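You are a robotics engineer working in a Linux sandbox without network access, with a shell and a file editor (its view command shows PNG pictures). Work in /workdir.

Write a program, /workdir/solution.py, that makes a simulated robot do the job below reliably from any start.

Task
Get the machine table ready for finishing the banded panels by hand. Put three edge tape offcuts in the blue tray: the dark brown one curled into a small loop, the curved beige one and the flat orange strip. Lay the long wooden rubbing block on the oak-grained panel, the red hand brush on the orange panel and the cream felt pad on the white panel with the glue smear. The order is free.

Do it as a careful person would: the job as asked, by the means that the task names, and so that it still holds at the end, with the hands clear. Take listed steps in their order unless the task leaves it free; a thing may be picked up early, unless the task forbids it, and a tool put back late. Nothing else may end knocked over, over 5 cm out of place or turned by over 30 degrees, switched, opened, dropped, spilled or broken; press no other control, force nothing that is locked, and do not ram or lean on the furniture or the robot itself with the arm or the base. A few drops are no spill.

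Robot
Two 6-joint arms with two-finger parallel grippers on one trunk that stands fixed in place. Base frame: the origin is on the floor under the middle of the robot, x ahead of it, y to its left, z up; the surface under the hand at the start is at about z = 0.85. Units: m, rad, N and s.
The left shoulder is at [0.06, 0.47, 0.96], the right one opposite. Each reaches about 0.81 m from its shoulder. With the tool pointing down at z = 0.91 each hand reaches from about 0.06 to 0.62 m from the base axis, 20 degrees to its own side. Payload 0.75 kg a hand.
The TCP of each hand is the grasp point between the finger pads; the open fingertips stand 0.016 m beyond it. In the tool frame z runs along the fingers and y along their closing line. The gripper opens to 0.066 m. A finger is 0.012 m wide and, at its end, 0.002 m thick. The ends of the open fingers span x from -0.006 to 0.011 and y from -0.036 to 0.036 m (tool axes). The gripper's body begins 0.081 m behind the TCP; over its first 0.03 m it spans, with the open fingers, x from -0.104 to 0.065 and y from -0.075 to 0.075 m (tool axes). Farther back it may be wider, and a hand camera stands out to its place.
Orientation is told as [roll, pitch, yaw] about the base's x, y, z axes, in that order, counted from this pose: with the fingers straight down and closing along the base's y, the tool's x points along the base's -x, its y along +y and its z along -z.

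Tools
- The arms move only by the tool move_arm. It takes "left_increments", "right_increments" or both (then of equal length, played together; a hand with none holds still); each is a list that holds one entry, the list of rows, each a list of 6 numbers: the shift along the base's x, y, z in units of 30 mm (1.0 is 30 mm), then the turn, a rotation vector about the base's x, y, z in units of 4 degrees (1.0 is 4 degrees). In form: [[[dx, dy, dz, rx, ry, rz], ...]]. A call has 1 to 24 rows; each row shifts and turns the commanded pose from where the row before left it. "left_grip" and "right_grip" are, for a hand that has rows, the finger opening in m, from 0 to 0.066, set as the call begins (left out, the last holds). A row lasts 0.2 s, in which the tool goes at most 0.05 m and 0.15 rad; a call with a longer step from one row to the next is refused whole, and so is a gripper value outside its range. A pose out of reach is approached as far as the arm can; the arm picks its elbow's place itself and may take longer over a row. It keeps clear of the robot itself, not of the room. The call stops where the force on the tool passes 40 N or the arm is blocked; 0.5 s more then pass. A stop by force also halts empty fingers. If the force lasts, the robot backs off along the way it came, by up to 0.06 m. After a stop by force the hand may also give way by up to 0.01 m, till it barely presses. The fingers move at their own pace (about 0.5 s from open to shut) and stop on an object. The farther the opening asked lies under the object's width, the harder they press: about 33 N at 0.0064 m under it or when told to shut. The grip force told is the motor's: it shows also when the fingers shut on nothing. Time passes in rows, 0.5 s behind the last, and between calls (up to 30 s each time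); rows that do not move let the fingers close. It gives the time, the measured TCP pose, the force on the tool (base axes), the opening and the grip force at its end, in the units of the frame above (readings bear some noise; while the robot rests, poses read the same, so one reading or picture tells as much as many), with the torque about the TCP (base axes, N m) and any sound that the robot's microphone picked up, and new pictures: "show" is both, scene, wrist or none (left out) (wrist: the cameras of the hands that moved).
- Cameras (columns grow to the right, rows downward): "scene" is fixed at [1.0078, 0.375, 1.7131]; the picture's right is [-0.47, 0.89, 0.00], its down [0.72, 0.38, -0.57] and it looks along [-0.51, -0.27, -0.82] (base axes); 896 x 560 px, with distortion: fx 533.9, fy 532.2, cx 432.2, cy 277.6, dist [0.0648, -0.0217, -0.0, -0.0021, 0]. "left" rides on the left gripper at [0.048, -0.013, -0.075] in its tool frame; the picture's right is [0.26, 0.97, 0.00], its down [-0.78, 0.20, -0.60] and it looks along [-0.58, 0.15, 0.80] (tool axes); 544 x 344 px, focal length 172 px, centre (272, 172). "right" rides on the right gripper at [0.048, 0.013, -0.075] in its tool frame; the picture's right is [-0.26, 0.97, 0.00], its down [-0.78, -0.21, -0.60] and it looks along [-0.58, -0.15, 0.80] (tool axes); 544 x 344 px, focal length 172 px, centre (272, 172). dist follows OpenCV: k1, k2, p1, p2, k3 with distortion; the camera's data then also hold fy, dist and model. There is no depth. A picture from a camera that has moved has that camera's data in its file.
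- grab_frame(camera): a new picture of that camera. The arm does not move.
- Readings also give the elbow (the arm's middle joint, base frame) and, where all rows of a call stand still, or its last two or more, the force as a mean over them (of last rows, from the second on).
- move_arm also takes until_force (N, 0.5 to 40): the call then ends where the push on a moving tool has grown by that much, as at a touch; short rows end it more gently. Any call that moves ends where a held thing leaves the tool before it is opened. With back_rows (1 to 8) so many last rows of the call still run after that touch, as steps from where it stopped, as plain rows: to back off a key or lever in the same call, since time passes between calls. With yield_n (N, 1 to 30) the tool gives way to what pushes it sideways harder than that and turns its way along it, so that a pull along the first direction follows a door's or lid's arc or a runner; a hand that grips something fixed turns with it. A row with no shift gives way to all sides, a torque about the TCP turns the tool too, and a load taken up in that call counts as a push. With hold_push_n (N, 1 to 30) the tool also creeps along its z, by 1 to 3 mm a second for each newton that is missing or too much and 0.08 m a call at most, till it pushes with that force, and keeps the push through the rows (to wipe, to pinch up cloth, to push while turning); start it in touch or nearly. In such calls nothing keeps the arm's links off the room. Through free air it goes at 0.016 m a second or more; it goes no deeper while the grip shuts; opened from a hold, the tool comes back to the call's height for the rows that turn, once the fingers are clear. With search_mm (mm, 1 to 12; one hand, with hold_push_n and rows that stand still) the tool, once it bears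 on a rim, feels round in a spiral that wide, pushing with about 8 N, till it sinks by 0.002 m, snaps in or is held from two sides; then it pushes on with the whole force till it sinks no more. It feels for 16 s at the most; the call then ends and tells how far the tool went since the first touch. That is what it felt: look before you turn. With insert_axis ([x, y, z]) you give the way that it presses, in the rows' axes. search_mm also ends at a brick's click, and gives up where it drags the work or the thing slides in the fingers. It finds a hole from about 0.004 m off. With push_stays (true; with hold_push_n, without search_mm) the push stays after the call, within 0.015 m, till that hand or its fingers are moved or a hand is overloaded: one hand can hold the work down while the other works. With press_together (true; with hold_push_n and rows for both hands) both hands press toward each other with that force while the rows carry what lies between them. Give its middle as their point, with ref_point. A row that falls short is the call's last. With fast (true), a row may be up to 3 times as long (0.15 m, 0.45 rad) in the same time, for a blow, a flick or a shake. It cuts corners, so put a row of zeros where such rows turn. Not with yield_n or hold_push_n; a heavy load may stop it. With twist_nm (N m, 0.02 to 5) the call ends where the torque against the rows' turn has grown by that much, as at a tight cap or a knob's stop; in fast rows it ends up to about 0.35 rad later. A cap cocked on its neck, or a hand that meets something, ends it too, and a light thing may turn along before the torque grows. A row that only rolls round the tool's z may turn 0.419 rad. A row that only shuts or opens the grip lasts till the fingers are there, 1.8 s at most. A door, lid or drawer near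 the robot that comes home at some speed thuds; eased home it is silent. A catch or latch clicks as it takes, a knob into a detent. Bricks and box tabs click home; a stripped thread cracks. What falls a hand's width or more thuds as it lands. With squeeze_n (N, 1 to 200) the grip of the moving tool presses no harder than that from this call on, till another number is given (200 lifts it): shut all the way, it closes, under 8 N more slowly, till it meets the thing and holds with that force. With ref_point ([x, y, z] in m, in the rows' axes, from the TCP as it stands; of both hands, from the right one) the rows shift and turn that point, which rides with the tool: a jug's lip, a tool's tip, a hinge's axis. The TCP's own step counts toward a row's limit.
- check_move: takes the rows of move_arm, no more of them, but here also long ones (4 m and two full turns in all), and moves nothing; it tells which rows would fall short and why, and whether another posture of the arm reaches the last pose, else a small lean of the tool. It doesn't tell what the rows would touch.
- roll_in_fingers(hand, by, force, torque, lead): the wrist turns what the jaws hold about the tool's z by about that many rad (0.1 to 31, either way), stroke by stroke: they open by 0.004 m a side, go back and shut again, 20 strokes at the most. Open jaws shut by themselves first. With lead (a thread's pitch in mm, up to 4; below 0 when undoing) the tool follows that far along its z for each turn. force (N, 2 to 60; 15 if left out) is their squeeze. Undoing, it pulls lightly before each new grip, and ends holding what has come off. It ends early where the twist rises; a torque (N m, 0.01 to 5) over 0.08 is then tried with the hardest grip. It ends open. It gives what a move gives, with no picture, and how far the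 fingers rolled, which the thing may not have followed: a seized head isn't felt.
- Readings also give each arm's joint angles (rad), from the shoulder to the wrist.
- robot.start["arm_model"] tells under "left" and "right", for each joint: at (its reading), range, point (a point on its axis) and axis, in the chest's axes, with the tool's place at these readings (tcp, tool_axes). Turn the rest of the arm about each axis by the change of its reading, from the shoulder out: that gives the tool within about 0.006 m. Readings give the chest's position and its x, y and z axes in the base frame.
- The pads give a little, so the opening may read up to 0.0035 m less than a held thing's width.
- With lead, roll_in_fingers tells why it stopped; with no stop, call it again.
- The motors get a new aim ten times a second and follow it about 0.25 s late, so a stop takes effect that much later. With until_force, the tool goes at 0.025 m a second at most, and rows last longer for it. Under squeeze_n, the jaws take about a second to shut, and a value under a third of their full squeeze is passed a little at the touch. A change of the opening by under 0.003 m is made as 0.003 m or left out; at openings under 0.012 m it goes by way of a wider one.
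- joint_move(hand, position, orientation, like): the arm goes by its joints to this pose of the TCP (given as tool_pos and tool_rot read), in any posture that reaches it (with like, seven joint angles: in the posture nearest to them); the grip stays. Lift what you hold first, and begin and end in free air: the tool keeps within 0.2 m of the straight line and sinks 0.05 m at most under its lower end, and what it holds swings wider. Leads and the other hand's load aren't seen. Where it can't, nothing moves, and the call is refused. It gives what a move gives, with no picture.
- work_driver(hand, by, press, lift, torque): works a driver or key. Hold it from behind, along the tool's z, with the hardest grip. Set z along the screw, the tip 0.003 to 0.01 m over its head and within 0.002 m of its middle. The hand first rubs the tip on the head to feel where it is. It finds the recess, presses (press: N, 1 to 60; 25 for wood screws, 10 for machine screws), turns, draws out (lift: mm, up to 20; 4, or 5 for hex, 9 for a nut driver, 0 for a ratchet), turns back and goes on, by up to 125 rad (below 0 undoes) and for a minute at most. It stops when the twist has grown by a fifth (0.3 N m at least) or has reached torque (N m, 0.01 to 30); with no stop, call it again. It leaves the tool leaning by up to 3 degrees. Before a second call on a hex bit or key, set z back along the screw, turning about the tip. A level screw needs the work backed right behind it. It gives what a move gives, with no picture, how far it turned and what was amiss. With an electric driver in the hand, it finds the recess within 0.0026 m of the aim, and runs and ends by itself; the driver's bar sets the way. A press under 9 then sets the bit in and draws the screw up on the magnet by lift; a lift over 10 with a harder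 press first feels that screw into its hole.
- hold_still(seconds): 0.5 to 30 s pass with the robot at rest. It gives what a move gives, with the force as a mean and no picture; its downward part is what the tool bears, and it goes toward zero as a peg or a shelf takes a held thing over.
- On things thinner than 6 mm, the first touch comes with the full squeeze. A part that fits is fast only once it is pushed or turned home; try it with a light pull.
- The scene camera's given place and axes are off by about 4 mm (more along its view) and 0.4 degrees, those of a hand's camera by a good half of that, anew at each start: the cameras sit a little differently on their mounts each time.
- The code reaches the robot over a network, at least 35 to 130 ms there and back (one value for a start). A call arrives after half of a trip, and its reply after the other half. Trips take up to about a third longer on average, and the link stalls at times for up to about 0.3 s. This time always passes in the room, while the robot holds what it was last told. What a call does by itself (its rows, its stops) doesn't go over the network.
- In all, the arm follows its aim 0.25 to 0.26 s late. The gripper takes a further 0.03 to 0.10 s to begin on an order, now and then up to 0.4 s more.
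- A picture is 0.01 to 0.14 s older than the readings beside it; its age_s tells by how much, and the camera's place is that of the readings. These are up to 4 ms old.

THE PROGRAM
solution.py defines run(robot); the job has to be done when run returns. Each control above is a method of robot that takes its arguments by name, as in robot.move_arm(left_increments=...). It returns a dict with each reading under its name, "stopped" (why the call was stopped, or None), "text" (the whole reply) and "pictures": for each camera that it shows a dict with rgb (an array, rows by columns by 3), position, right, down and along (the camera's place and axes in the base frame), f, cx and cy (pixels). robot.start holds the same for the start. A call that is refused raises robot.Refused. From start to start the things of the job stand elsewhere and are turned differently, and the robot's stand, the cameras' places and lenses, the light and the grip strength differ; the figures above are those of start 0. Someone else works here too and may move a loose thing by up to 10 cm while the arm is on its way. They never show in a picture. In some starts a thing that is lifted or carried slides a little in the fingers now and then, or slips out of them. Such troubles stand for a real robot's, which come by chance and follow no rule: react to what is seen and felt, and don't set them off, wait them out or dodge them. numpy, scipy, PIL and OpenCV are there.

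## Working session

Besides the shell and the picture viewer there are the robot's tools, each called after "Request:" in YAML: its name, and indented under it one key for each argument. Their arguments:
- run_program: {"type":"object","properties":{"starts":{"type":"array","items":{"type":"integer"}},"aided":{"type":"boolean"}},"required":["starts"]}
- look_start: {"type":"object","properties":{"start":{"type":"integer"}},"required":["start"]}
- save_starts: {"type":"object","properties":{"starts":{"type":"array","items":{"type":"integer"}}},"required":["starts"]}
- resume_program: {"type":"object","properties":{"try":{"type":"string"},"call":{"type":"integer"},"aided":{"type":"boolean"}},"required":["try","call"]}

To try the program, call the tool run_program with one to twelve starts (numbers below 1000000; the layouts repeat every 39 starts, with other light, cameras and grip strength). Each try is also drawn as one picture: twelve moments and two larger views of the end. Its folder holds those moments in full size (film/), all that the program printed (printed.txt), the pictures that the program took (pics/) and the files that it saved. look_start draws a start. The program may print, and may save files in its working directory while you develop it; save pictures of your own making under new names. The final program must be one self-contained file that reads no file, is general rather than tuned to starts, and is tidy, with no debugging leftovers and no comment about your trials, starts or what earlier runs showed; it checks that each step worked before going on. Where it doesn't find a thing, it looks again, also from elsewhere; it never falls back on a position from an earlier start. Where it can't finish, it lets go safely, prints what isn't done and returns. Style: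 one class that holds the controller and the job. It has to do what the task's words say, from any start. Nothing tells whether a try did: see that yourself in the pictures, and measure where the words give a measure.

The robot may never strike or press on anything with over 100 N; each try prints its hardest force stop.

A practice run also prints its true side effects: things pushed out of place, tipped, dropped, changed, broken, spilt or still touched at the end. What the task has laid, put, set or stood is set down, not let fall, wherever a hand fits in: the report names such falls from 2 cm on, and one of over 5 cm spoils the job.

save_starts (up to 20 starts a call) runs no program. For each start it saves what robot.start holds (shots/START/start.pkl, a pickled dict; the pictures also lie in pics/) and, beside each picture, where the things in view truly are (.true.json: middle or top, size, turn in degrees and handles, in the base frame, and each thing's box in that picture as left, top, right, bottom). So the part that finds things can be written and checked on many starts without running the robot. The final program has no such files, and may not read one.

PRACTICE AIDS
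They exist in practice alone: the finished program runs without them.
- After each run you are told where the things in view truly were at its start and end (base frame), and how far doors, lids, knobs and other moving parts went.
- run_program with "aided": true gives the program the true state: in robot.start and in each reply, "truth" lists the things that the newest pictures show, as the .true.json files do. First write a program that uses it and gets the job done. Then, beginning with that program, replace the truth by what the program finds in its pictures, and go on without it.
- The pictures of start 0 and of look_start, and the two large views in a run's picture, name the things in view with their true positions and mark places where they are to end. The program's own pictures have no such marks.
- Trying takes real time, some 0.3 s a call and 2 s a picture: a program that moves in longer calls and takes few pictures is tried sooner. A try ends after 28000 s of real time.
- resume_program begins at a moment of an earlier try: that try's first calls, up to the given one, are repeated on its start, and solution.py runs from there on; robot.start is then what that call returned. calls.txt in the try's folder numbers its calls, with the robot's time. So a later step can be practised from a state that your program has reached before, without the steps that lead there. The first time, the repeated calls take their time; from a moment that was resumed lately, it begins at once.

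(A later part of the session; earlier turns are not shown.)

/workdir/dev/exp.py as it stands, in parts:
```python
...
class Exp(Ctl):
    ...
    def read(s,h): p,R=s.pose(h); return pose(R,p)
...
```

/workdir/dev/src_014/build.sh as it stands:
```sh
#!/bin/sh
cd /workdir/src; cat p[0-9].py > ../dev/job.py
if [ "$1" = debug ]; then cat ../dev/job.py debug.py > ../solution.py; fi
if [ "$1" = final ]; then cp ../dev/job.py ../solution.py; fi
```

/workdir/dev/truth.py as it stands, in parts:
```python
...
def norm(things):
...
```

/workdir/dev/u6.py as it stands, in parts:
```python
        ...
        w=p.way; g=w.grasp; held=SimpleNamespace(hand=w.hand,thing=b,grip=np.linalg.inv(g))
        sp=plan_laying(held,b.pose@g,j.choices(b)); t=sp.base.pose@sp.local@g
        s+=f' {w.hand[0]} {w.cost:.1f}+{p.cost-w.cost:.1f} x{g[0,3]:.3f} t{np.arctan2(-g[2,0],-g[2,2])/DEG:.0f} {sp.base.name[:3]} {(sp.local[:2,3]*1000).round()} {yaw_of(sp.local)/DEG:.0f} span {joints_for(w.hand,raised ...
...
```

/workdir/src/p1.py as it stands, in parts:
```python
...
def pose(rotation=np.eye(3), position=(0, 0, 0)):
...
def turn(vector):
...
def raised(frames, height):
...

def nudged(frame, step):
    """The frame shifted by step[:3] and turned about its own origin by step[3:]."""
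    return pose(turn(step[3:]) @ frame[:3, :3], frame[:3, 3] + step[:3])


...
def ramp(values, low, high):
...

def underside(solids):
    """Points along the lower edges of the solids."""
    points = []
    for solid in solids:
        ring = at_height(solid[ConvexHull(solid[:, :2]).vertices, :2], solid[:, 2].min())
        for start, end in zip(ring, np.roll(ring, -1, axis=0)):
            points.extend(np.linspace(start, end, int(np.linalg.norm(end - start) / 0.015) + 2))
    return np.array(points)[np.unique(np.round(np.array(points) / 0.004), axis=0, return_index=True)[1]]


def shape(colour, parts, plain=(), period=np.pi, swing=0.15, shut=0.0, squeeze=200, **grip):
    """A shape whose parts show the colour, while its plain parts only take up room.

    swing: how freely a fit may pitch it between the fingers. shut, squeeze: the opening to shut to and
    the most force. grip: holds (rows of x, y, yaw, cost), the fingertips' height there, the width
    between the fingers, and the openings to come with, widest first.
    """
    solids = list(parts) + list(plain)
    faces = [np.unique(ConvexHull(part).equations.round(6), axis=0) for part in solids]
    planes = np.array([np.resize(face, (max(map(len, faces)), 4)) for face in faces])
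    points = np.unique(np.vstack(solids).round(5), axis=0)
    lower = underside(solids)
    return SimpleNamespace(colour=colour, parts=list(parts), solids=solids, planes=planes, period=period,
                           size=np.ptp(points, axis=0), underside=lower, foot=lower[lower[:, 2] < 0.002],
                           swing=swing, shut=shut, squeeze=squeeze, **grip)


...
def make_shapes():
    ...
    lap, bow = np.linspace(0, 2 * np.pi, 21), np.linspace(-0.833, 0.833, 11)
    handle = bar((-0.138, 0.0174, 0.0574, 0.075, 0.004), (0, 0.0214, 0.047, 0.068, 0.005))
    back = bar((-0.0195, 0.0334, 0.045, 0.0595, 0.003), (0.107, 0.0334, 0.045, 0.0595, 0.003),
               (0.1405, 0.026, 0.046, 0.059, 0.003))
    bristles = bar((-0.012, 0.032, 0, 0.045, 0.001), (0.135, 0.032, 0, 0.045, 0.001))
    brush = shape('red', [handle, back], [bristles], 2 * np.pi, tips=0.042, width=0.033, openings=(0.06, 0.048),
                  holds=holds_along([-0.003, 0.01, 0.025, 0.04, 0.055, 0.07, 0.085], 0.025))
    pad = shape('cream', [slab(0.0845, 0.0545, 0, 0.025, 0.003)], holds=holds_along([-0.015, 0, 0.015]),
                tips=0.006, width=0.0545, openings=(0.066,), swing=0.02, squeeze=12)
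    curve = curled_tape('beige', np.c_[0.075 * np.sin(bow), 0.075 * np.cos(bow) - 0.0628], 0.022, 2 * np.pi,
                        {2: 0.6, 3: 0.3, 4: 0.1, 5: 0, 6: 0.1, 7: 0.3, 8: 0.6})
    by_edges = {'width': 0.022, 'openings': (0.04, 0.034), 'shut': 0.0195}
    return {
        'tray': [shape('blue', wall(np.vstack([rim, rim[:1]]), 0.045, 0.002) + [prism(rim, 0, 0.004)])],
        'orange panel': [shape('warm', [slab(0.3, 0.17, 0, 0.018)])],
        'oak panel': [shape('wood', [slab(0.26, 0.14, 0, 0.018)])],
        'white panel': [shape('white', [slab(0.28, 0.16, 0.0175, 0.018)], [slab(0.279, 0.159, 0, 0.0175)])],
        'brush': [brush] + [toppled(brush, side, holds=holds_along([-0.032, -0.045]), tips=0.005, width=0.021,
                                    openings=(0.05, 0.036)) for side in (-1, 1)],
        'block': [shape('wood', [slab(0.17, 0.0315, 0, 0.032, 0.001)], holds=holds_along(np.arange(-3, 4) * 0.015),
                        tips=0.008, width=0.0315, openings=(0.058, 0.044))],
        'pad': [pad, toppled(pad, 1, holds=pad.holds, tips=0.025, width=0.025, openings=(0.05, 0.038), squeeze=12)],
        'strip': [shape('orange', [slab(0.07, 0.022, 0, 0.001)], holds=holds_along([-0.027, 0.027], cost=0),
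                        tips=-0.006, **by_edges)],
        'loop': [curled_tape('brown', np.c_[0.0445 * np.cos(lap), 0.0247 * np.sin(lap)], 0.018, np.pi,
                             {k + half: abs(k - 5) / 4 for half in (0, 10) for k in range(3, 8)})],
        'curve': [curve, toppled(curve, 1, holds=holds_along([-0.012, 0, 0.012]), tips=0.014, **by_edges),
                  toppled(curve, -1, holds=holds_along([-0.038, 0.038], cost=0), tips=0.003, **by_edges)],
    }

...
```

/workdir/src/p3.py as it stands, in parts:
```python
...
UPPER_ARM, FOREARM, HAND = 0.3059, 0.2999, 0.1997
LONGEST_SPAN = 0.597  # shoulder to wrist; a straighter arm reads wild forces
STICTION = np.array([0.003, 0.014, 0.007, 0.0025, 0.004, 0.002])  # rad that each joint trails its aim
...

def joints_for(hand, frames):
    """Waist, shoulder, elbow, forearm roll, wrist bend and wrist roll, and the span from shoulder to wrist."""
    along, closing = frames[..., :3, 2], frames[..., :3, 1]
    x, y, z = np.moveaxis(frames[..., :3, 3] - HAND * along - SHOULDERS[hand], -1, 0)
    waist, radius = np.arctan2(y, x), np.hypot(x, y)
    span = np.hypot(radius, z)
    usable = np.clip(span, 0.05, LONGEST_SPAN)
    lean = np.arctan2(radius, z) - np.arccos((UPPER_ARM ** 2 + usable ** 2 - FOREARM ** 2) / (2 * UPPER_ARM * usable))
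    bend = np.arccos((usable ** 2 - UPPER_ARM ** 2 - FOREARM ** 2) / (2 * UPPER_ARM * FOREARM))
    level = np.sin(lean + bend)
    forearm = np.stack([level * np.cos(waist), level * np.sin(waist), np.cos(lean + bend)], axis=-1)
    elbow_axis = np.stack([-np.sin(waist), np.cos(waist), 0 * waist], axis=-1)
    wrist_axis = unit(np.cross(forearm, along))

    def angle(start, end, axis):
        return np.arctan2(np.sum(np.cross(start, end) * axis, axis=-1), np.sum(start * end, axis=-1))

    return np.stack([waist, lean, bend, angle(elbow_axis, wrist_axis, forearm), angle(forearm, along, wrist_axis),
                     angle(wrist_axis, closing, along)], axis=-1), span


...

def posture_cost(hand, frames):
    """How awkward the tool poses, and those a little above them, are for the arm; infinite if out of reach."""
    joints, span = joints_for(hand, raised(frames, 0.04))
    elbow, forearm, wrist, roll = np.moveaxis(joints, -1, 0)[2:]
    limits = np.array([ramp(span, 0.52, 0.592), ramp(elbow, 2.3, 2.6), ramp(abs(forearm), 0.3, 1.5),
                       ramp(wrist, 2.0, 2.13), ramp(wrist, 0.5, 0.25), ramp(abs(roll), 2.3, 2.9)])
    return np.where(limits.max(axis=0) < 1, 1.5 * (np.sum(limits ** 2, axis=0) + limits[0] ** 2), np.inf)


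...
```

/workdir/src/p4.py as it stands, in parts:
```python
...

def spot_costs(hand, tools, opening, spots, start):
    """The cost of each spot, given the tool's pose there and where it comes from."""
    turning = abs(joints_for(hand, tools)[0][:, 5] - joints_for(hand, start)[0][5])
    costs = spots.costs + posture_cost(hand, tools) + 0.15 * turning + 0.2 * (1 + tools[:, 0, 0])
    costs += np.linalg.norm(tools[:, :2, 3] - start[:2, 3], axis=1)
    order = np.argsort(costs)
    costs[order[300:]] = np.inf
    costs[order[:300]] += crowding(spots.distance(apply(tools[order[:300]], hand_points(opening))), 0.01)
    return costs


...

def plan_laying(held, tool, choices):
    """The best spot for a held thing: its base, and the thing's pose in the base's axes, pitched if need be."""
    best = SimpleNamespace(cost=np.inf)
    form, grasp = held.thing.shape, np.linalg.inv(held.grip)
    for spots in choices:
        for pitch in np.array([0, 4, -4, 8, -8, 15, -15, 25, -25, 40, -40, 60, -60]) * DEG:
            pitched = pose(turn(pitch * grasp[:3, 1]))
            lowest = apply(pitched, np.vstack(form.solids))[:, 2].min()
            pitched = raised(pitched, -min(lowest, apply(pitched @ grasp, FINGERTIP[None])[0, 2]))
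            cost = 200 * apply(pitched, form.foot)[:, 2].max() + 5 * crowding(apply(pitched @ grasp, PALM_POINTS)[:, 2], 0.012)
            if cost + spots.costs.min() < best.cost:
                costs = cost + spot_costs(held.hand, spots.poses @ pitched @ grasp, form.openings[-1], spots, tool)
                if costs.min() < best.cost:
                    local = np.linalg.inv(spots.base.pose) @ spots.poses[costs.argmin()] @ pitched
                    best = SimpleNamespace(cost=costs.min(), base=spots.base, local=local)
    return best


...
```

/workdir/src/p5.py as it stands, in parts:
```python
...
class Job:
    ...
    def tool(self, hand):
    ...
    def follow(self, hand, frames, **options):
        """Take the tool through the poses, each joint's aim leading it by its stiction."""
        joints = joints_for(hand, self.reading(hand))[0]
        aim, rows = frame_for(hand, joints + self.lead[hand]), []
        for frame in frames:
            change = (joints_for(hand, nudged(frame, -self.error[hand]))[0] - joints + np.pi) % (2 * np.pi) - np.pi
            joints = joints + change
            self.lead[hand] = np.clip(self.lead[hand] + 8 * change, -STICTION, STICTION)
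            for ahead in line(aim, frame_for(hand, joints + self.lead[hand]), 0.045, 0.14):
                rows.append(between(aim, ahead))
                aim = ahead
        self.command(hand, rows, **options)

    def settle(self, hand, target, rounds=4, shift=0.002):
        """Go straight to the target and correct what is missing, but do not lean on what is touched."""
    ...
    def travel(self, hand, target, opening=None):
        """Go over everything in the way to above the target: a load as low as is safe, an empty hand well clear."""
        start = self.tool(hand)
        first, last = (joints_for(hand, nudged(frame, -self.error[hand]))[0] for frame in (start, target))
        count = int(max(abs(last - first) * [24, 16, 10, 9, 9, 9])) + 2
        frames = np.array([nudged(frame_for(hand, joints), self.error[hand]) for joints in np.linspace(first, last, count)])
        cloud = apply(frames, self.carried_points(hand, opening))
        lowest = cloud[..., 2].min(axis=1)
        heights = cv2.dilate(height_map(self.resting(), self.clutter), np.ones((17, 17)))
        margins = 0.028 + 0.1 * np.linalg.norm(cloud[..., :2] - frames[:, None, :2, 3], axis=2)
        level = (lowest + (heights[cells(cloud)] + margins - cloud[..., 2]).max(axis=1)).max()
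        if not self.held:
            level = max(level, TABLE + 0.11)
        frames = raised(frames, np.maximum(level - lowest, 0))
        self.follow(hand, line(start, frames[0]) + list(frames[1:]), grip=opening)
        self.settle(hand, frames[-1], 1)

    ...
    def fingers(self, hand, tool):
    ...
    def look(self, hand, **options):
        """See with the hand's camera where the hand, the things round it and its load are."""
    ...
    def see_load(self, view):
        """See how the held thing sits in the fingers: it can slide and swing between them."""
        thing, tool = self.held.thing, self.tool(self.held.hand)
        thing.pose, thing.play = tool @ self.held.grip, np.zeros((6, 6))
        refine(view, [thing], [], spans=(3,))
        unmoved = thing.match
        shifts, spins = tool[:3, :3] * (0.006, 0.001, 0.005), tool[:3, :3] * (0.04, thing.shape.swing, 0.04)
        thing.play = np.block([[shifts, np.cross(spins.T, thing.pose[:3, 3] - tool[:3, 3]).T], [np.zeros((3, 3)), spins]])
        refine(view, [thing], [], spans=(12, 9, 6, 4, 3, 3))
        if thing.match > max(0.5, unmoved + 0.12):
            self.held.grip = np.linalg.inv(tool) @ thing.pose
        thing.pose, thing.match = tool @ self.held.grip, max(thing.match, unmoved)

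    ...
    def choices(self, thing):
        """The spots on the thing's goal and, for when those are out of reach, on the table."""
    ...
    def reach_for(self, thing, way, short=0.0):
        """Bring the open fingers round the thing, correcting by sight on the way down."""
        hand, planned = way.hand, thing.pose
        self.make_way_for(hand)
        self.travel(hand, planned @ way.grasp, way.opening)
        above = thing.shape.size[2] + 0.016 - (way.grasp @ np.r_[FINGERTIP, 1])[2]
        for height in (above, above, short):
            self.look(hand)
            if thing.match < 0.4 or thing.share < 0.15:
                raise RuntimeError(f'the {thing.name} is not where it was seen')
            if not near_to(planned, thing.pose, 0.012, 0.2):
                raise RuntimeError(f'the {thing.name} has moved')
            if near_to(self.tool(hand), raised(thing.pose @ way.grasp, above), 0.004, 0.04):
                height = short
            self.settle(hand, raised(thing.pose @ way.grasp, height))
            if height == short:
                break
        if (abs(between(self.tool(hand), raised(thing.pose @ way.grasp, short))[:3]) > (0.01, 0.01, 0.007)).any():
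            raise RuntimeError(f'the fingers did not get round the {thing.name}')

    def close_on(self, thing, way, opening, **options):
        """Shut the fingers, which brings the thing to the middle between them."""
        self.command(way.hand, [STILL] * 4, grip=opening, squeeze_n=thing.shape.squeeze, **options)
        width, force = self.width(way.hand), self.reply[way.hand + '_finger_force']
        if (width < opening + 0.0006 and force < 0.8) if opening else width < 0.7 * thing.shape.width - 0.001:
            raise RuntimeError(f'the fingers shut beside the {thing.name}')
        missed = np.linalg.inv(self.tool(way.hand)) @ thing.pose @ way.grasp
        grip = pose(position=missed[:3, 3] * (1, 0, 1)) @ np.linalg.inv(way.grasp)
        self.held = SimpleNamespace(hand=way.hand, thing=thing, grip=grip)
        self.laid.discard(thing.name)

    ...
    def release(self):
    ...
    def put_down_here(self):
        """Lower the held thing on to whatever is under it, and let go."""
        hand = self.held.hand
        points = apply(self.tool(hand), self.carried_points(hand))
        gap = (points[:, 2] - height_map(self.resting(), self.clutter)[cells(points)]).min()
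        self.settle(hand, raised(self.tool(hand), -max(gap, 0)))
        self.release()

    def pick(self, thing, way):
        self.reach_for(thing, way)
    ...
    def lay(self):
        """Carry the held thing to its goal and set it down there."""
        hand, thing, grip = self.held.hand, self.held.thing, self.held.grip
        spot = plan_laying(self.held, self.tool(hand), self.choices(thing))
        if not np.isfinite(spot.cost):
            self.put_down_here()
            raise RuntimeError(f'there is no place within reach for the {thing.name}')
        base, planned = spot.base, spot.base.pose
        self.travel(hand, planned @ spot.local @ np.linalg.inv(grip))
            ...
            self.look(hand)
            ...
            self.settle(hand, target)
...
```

View /workdir/view/a.png

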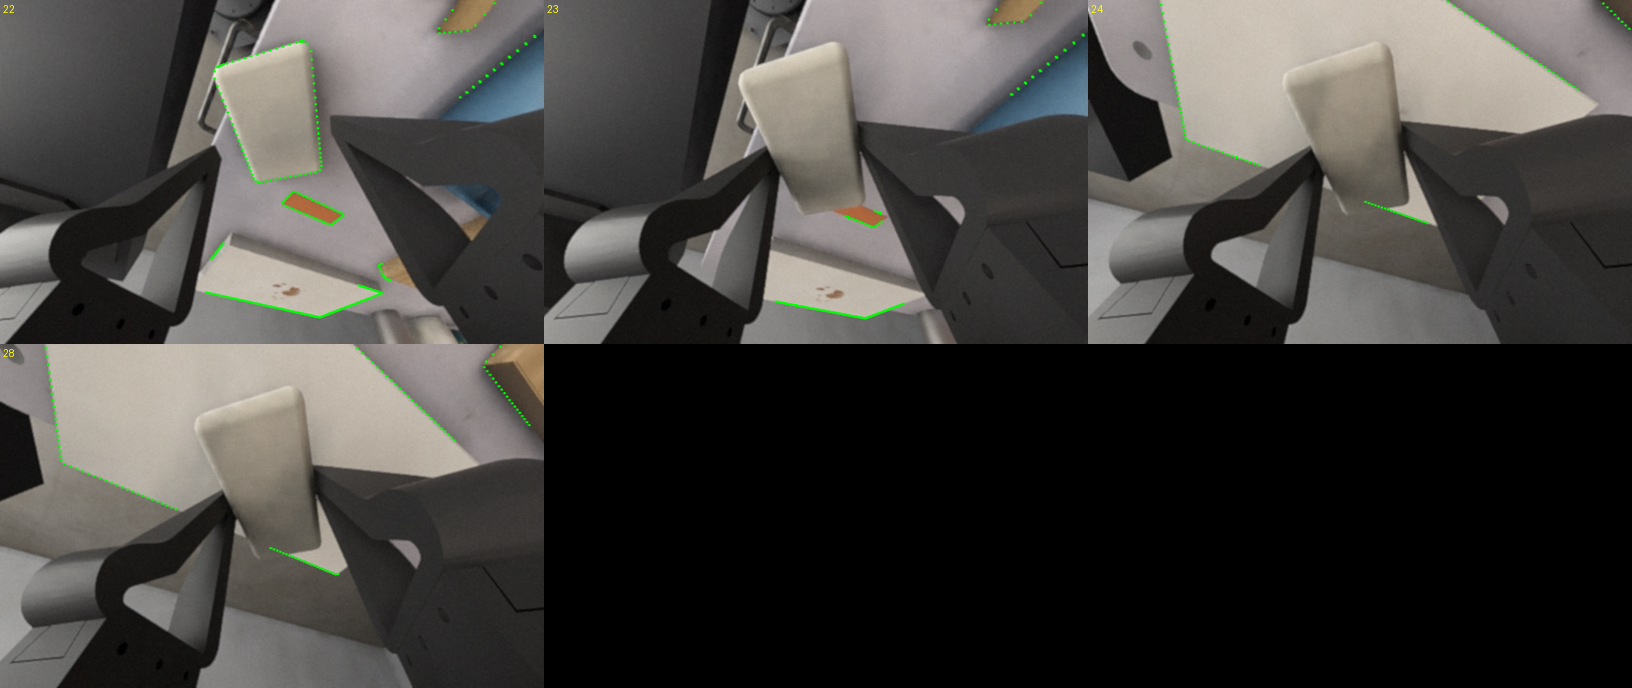

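```bash
cd /workdir/src; cp -r /workdir/src /workdir/dev/src_017; python - <<'E'
import re
def sub(f,a,b,n=1):
    s=open(f).read(); assert s.count(a)>=1,(f,a); 
    if n==1: assert s.count(a)==1,(f,a,s.count(a))
    open(f,'w').write(s.replace(a,b))
# batched nudged
sub('p1.py','''def nudged(frame, step):
    """The frame shifted by step[:3] and turned about its own origin by step[3:]."""
    return pose(turn(step[3:]) @ frame[:3, :3], frame[:3, 3] + step[:3])
''','''def nudged(frames, step):
    """The frames shifted by step[:3] and turned about their own origins by step[3:]."""
    out = pose(turn(step[3:])) @ frames
    out[..., :3, 3] = frames[..., :3, 3] + step[:3]
    return out
''')
# dense underside
sub('p1.py','''def underside(solids):
    """Points along the lower edges of the solids."""''','''def underside(solids, spacing):
    """Points along the lower edges of the solids."""''')
sub('p1.py','int(np.linalg.norm(end - start) / 0.015) + 2))','int(np.linalg.norm(end - start) / spacing) + 2))')
sub('p1.py','np.round(np.array(points) / 0.004)','np.round(np.array(points) / 0.003)')
sub('p1.py','''    points = np.unique(np.vstack(solids).round(5), axis=0)
    lower = underside(solids)
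''','''    size = np.ptp(np.vstack(solids), axis=0)
    lower = underside(solids, size[0] / 20)
''')
sub('p1.py','size=np.ptp(points, axis=0), underside','size=size, underside')
# soft
sub('p1.py','swing=0.15, shut=0.0, squeeze=200, **grip)','swing=0.15, shut=0.0, soft=False, **grip)')
sub('p1.py','''    swing: how freely a fit may pitch it between the fingers. shut, squeeze: the opening to shut to and
    the most force. grip: holds''','''    swing: how freely a fit may pitch it between the fingers. shut: the opening to shut to. soft: whether
    it squashes. grip: holds''')
sub('p1.py','swing=swing, shut=shut, squeeze=squeeze, **grip)','swing=swing, shut=shut, soft=soft, **grip)')
sub('p1.py','openings=(0.066,), swing=0.02, squeeze=12)','openings=(0.066,), soft=True)')
sub('p1.py','openings=(0.05, 0.038), squeeze=12)','openings=(0.05, 0.038), soft=True)')
sub('p5.py','squeeze_n=thing.shape.squeeze,','squeeze_n=12 if thing.shape.soft else 200,')
sub('p5.py','''        if thing.match > max(0.5, unmoved + 0.12):
''','''        if thing.match > max(0.5, unmoved + 0.12) and not thing.shape.soft:  # squashed, it seems farther off
''')
# clamp
sub('p3.py','LONGEST_SPAN = 0.597 ','LONGEST_SPAN = 0.583 ')
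sub('p3.py','''def joints_for(hand, frames):
    """Waist, shoulder, elbow, forearm roll, wrist bend and wrist roll, and the span from shoulder to wrist."""
''','''def joints_for(hand, frames, longest=UPPER_ARM + FOREARM - 0.0005):
    """Waist, shoulder, elbow, forearm roll, wrist bend and wrist roll, and the span from shoulder to wrist.

    Beyond the longest span, the joints are those for the nearest pose of the same height and orientation.
    """
''')
sub('p3.py','''    usable = np.clip(span, 0.05, LONGEST_SPAN)
''','''    usable = np.clip(span, 0.05, longest)
    radius = np.sqrt(np.maximum(usable ** 2 - z ** 2, 0))
''')
sub('p3.py','''def posture_cost(hand, frames):
    """How awkward the tool poses, and those a little above them, are for the arm; infinite if out of reach."""
''','''def posture_cost(hand, frames, spare=0.013):
    """How awkward the tool poses, and those a little above them, are for the arm; infinite if out of reach.

    Some reach is kept spare for the gap between the true pose and the read one.
    """
''')
sub('p3.py','ramp(span, 0.52, 0.592)','ramp(span + spare, 0.53, 0.591)')
sub('p5.py','''            change = (joints_for(hand, nudged(frame, -self.error[hand]))[0] - joints + np.pi) % (2 * np.pi) - np.pi
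''','''            wanted = joints_for(hand, nudged(frame, -self.error[hand]), LONGEST_SPAN)[0]
            change = (wanted - joints + np.pi) % (2 * np.pi) - np.pi
''')
sub('p5.py','''        first, last = (joints_for(hand, nudged(frame, -self.error[hand]))[0] for frame in (start, target))
''','''        first, last = joints_for(hand, nudged(np.array([start, target]), -self.error[hand]))[0]
''')
sub('p4.py','''def spot_costs(hand, tools, opening, spots, start):
    """The cost of each spot, given the tool's pose there and where it comes from."""
    turning = abs(joints_for(hand, tools)[0][:, 5] - joints_for(hand, start)[0][5])
    costs = spots.costs + posture_cost(hand, tools) + 0.15 * turning + 0.2 * (1 + tools[:, 0, 0])
''','''def spot_costs(hand, tools, opening, spots, start, error=None):
    """The cost of each spot, given the tool's pose there, where it comes from and, if known, its reading's error."""
    turning = abs(joints_for(hand, tools)[0][:, 5] - joints_for(hand, start)[0][5])
    costs = posture_cost(hand, tools) if error is None else posture_cost(hand, nudged(tools, -error), 0)
    costs += spots.costs + 0.15 * turning + 0.2 * (1 + tools[:, 0, 0])
''')
sub('p4.py','def plan_laying(held, tool, choices):','def plan_laying(held, tool, error, choices):')
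sub('p4.py','''                costs = cost + spot_costs(held.hand, spots.poses @ pitched @ grasp, form.openings[-1], spots, tool)
''','''                tools = spots.poses @ pitched @ grasp
                costs = cost + spot_costs(held.hand, tools, form.openings[-1], spots, tool, error)
''')
sub('p5.py','plan_laying(self.held, self.tool(hand), self.choices(thing))','plan_laying(self.held, self.tool(hand), self.error[hand], self.choices(thing))')
# first look
sub('p5.py','''        for height in (above, above, short):
            self.look(hand)
            if thing.match < 0.4 or thing.share < 0.15:
                raise RuntimeError(f'the {thing.name} is not where it was seen')
''','''        for stage, height in enumerate((above, above, short)):
            self.look(hand)
            if (thing.match < 0.4 or thing.share < 0.15) and (stage or thing.share > 0.5):
                raise RuntimeError(f'the {thing.name} is not where it was seen')
''')
sub('p5.py','''        self.settle(hand, raised(self.tool(hand), -max(gap, 0)))
        self.release()
''','''        self.settle(hand, raised(self.tool(hand), -max(gap, 0)))
        self.laid.add(self.held.thing.name)
        self.release()
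''')
E
./build.sh debug; cd ../dev; export OMP_NUM_THREADS=1 OPENBLAS_NUM_THREADS=1; sed -i 's/sp=plan_laying(held,b.pose@g,j.choices(b))/sp=plan_laying(held,b.pose@g,np.array([0,0,-.01,0,0.03,0]),j.choices(b))/' u6.py; time python u6.py
```

```text
 0 brush [0.39 0.3 ]  -88 panel [0.63 0.21] -155 d0.63 l 0.9+0.7 x0.027 t35 ora [0. 0.] -22 span 0.536
 1 brush [0.39 0.37]  -26 panel [0.72 0.17]   35 d0.72 l 1.4+5.2 x-0.005 t35 ora [-82.  34.] -45 span 0.568
 2 brush [0.44 0.36] -105 panel [0.78 0.23]   65 d0.76 l 2.7+8.7 x0.089 t50 ora [-35. -42.] 90 span 0.578
 3 brush [0.43 0.27]   90 panel [0.63 0.29]   -3 d0.60 l 0.6+0.4 x0.025 t25 ora [-0. -0.] 158 span 0.523
 4 brush [0.37 0.32]  -25 panel [0.69 0.23]  173 d0.67 l 1.4+1.8 x-0.005 t35 ora [35. -8.] 150 span 0.550
 5 brush [0.41 0.23]    3 panel [0.73 0.15] -174 d0.75 l 1.4+4.9 x-0.005 t35 ora [ 82. -34.] 142 span 0.566
 6 brush [0.42 0.28]  -84 panel [0.74 0.16]  156 d0.75 l 3.5+2.4 x0.058 t45 ora [12. -0.] -0 span 0.557
 7 brush [0.45 0.34]  -93 panel [0.67 0.22]  -21 d0.66 l 1.1+0.8 x0.028 t40 ora [ 0. -0.] -165 span 0.538
 8 brush [0.38 0.33]    2 panel [0.71 0.27] -155 d0.68 l 1.4+2.3 x-0.005 t35 ora [ 35. -17.] 150 span 0.558
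 9 brush [0.51 0.23]  109 panel [0.75 0.13]   66 d0.77 l 0.4+13.4 x0.029 t-5 edg [140. 180.] -30 span 0.502
10 brush [0.44 0.24]  163 panel [0.68 0.16]   90 d0.69 l 2.0+2.9 x0.088 t40 ora [-35.  -8.] 38 span 0.547
11 brush [0.48 0.38]  -86 panel [0.69 0.24] -117 d0.67 l 2.5+3.6 x0.073 t45 ora [-23.   8.] -38 span 0.563
12 brush [0.4  0.38]  -95 panel [0.62 0.21]   90 d0.62 l 1.1+1.3 x0.028 t40 ora [0. 8.] 23 span 0.533
13 brush [0.41 0.47]   -9 panel [0.75 0.42]  -79 d0.69 l 1.3+4.6 x-0.005 t35 ora [-23. -42.] 52 span 0.563
14 brush [0.37 0.53]  -22 panel [0.75 0.43]   25 d0.70 l 2.6+0.9 x0.058 t40 ora [0. 9.] 165 span 0.536
15 brush [0.46 0.4 ]  -72 panel [0.73 0.23]  -20 d0.71 l 2.4+0.9 x0.058 t45 ora [0. 0.] -172 span 0.538
16 brush [0.49 0.28]  -75 panel [0.73 0.13]  -86 d0.75 l 2.3+8.6 x-0.004 t30 ora [-82. -51.] 60 span 0.588
17 brush [0.39 0.27]   21 panel [0.73 0.2 ]  152 d0.72 l 3.1+1.3 x0.058 t45 ora [0. 0.] 0 span 0.545
18 brush [0.29 0.38]  -80 panel [0.54 0.23]    6 d0.53 l 0.4+0.6 x0.023 t10 ora [0. 0.] -173 span 0.533
19 brush [0.36 0.36] -119 panel [0.63 0.26] -152 d0.61 l 0.6+0.6 x0.026 t30 ora [0. 0.] -22 span 0.534
20 brush [0.36 0.26]   19 panel [0.68 0.21]   -2 d0.67 l 1.4+1.0 x0.028 t40 ora [0. 0.] 158 span 0.542
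21 brush [0.5 0.3]  -75 panel [0.76 0.19]    6 d0.76 l 1.6+5.6 x-0.005 t35 ora [-93.  25.] -38 span 0.573
22 brush [0.5  0.39]  -88 panel [0.75 0.23] -146 d0.73 l 3.0+2.0 x0.073 t45 ora [12. -0.] -30 span 0.555
23 brush [0.38 0.22]  -23 panel [0.66 0.11]   90 d0.70 l 1.3+4.0 x-0.005 t35 ora [58. 34.] -135 span 0.555
24 brush [0.45 0.26]   86 panel [0.71 0.17] -156 d0.72 l 2.4+1.3 x0.073 t45 ora [12.  8.] -30 span 0.539
25 brush [0.4  0.22]    6 panel [0.73 0.17]   -1 d0.73 l 1.5+4.3 x-0.005 t35 ora [-82.  25.] -38 span 0.558
26 brush [0.51 0.29]   93 panel [0.74 0.21]  149 d0.72 l 3.8+3.6 x0.085 t25 ora [12.  9.] 15 span 0.574
27 brush [0.48 0.17]   94 panel [0.75 0.14]  145 d0.77 l 4.0+2.8 x0.059 t50 ora [12.  8.] 15 span 0.563
28 brush [0.43 0.21]  -94 panel [0.68 0.24] -152 d0.66 l 1.7+1.8 x-0.005 t35 ora [23. -8.] 150 span 0.557
29 brush [0.5  0.39]  -88 panel [0.77 0.2 ] -132 d0.76 l 4.7+5.5 x0.089 t50 ora [23.  8.] -38 span 0.587
30 brush [0.33 0.3 ]  -16 panel [0.7  0.17] -157 d0.71 l 1.3+3.6 x-0.005 t35 ora [ 70. -25.] 142 span 0.557
31 brush [0.44 0.29]  -47 panel [0.72 0.12]  179 d0.75 l 1.4+4.8 x-0.005 t35 ora [ 82. -34.] 142 span 0.567
32 brush [0.35 0.21]  -14 panel [0.7  0.17]  173 d0.70 l 1.4+3.1 x-0.005 t35 ora [58. -9.] 150 span 0.556
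33 brush [0.38 0.34]   18 panel [0.74 0.23]    0 d0.72 l 2.7+1.3 x0.058 t40 ora [-12.   9.] 158 span 0.540
34 brush [0.44 0.36]  -89 panel [0.68 0.24]  168 d0.66 l 1.1+0.7 x0.028 t40 ora [ 0. -0.] 8 span 0.534
35 brush [0.36 0.28]  -11 panel [0.75 0.23]   93 d0.73 l 1.4+6.7 x-0.005 t35 ora [35. 51.] -120 span 0.576
36 brush [0.5  0.48] -106 panel [0.77 0.4 ] -151 d0.71 l 1.8+0.7 x0.073 t40 ora [0. 0.] -22 span 0.538
37 brush [0.5  0.41]  -87 panel [0.78 0.22]  166 d0.76 l 3.3+1.5 x0.088 t45 ora [0. 0.] 0 span 0.551
38 brush [0.37 0.39]  -76 panel [0.63 0.27]  139 d0.60 l 0.7+0.7 x0.025 t25 ora [-0.  0.] 22 span 0.523
real	1m6.162s
user	1m2.671s
sys	0m3.272s
```

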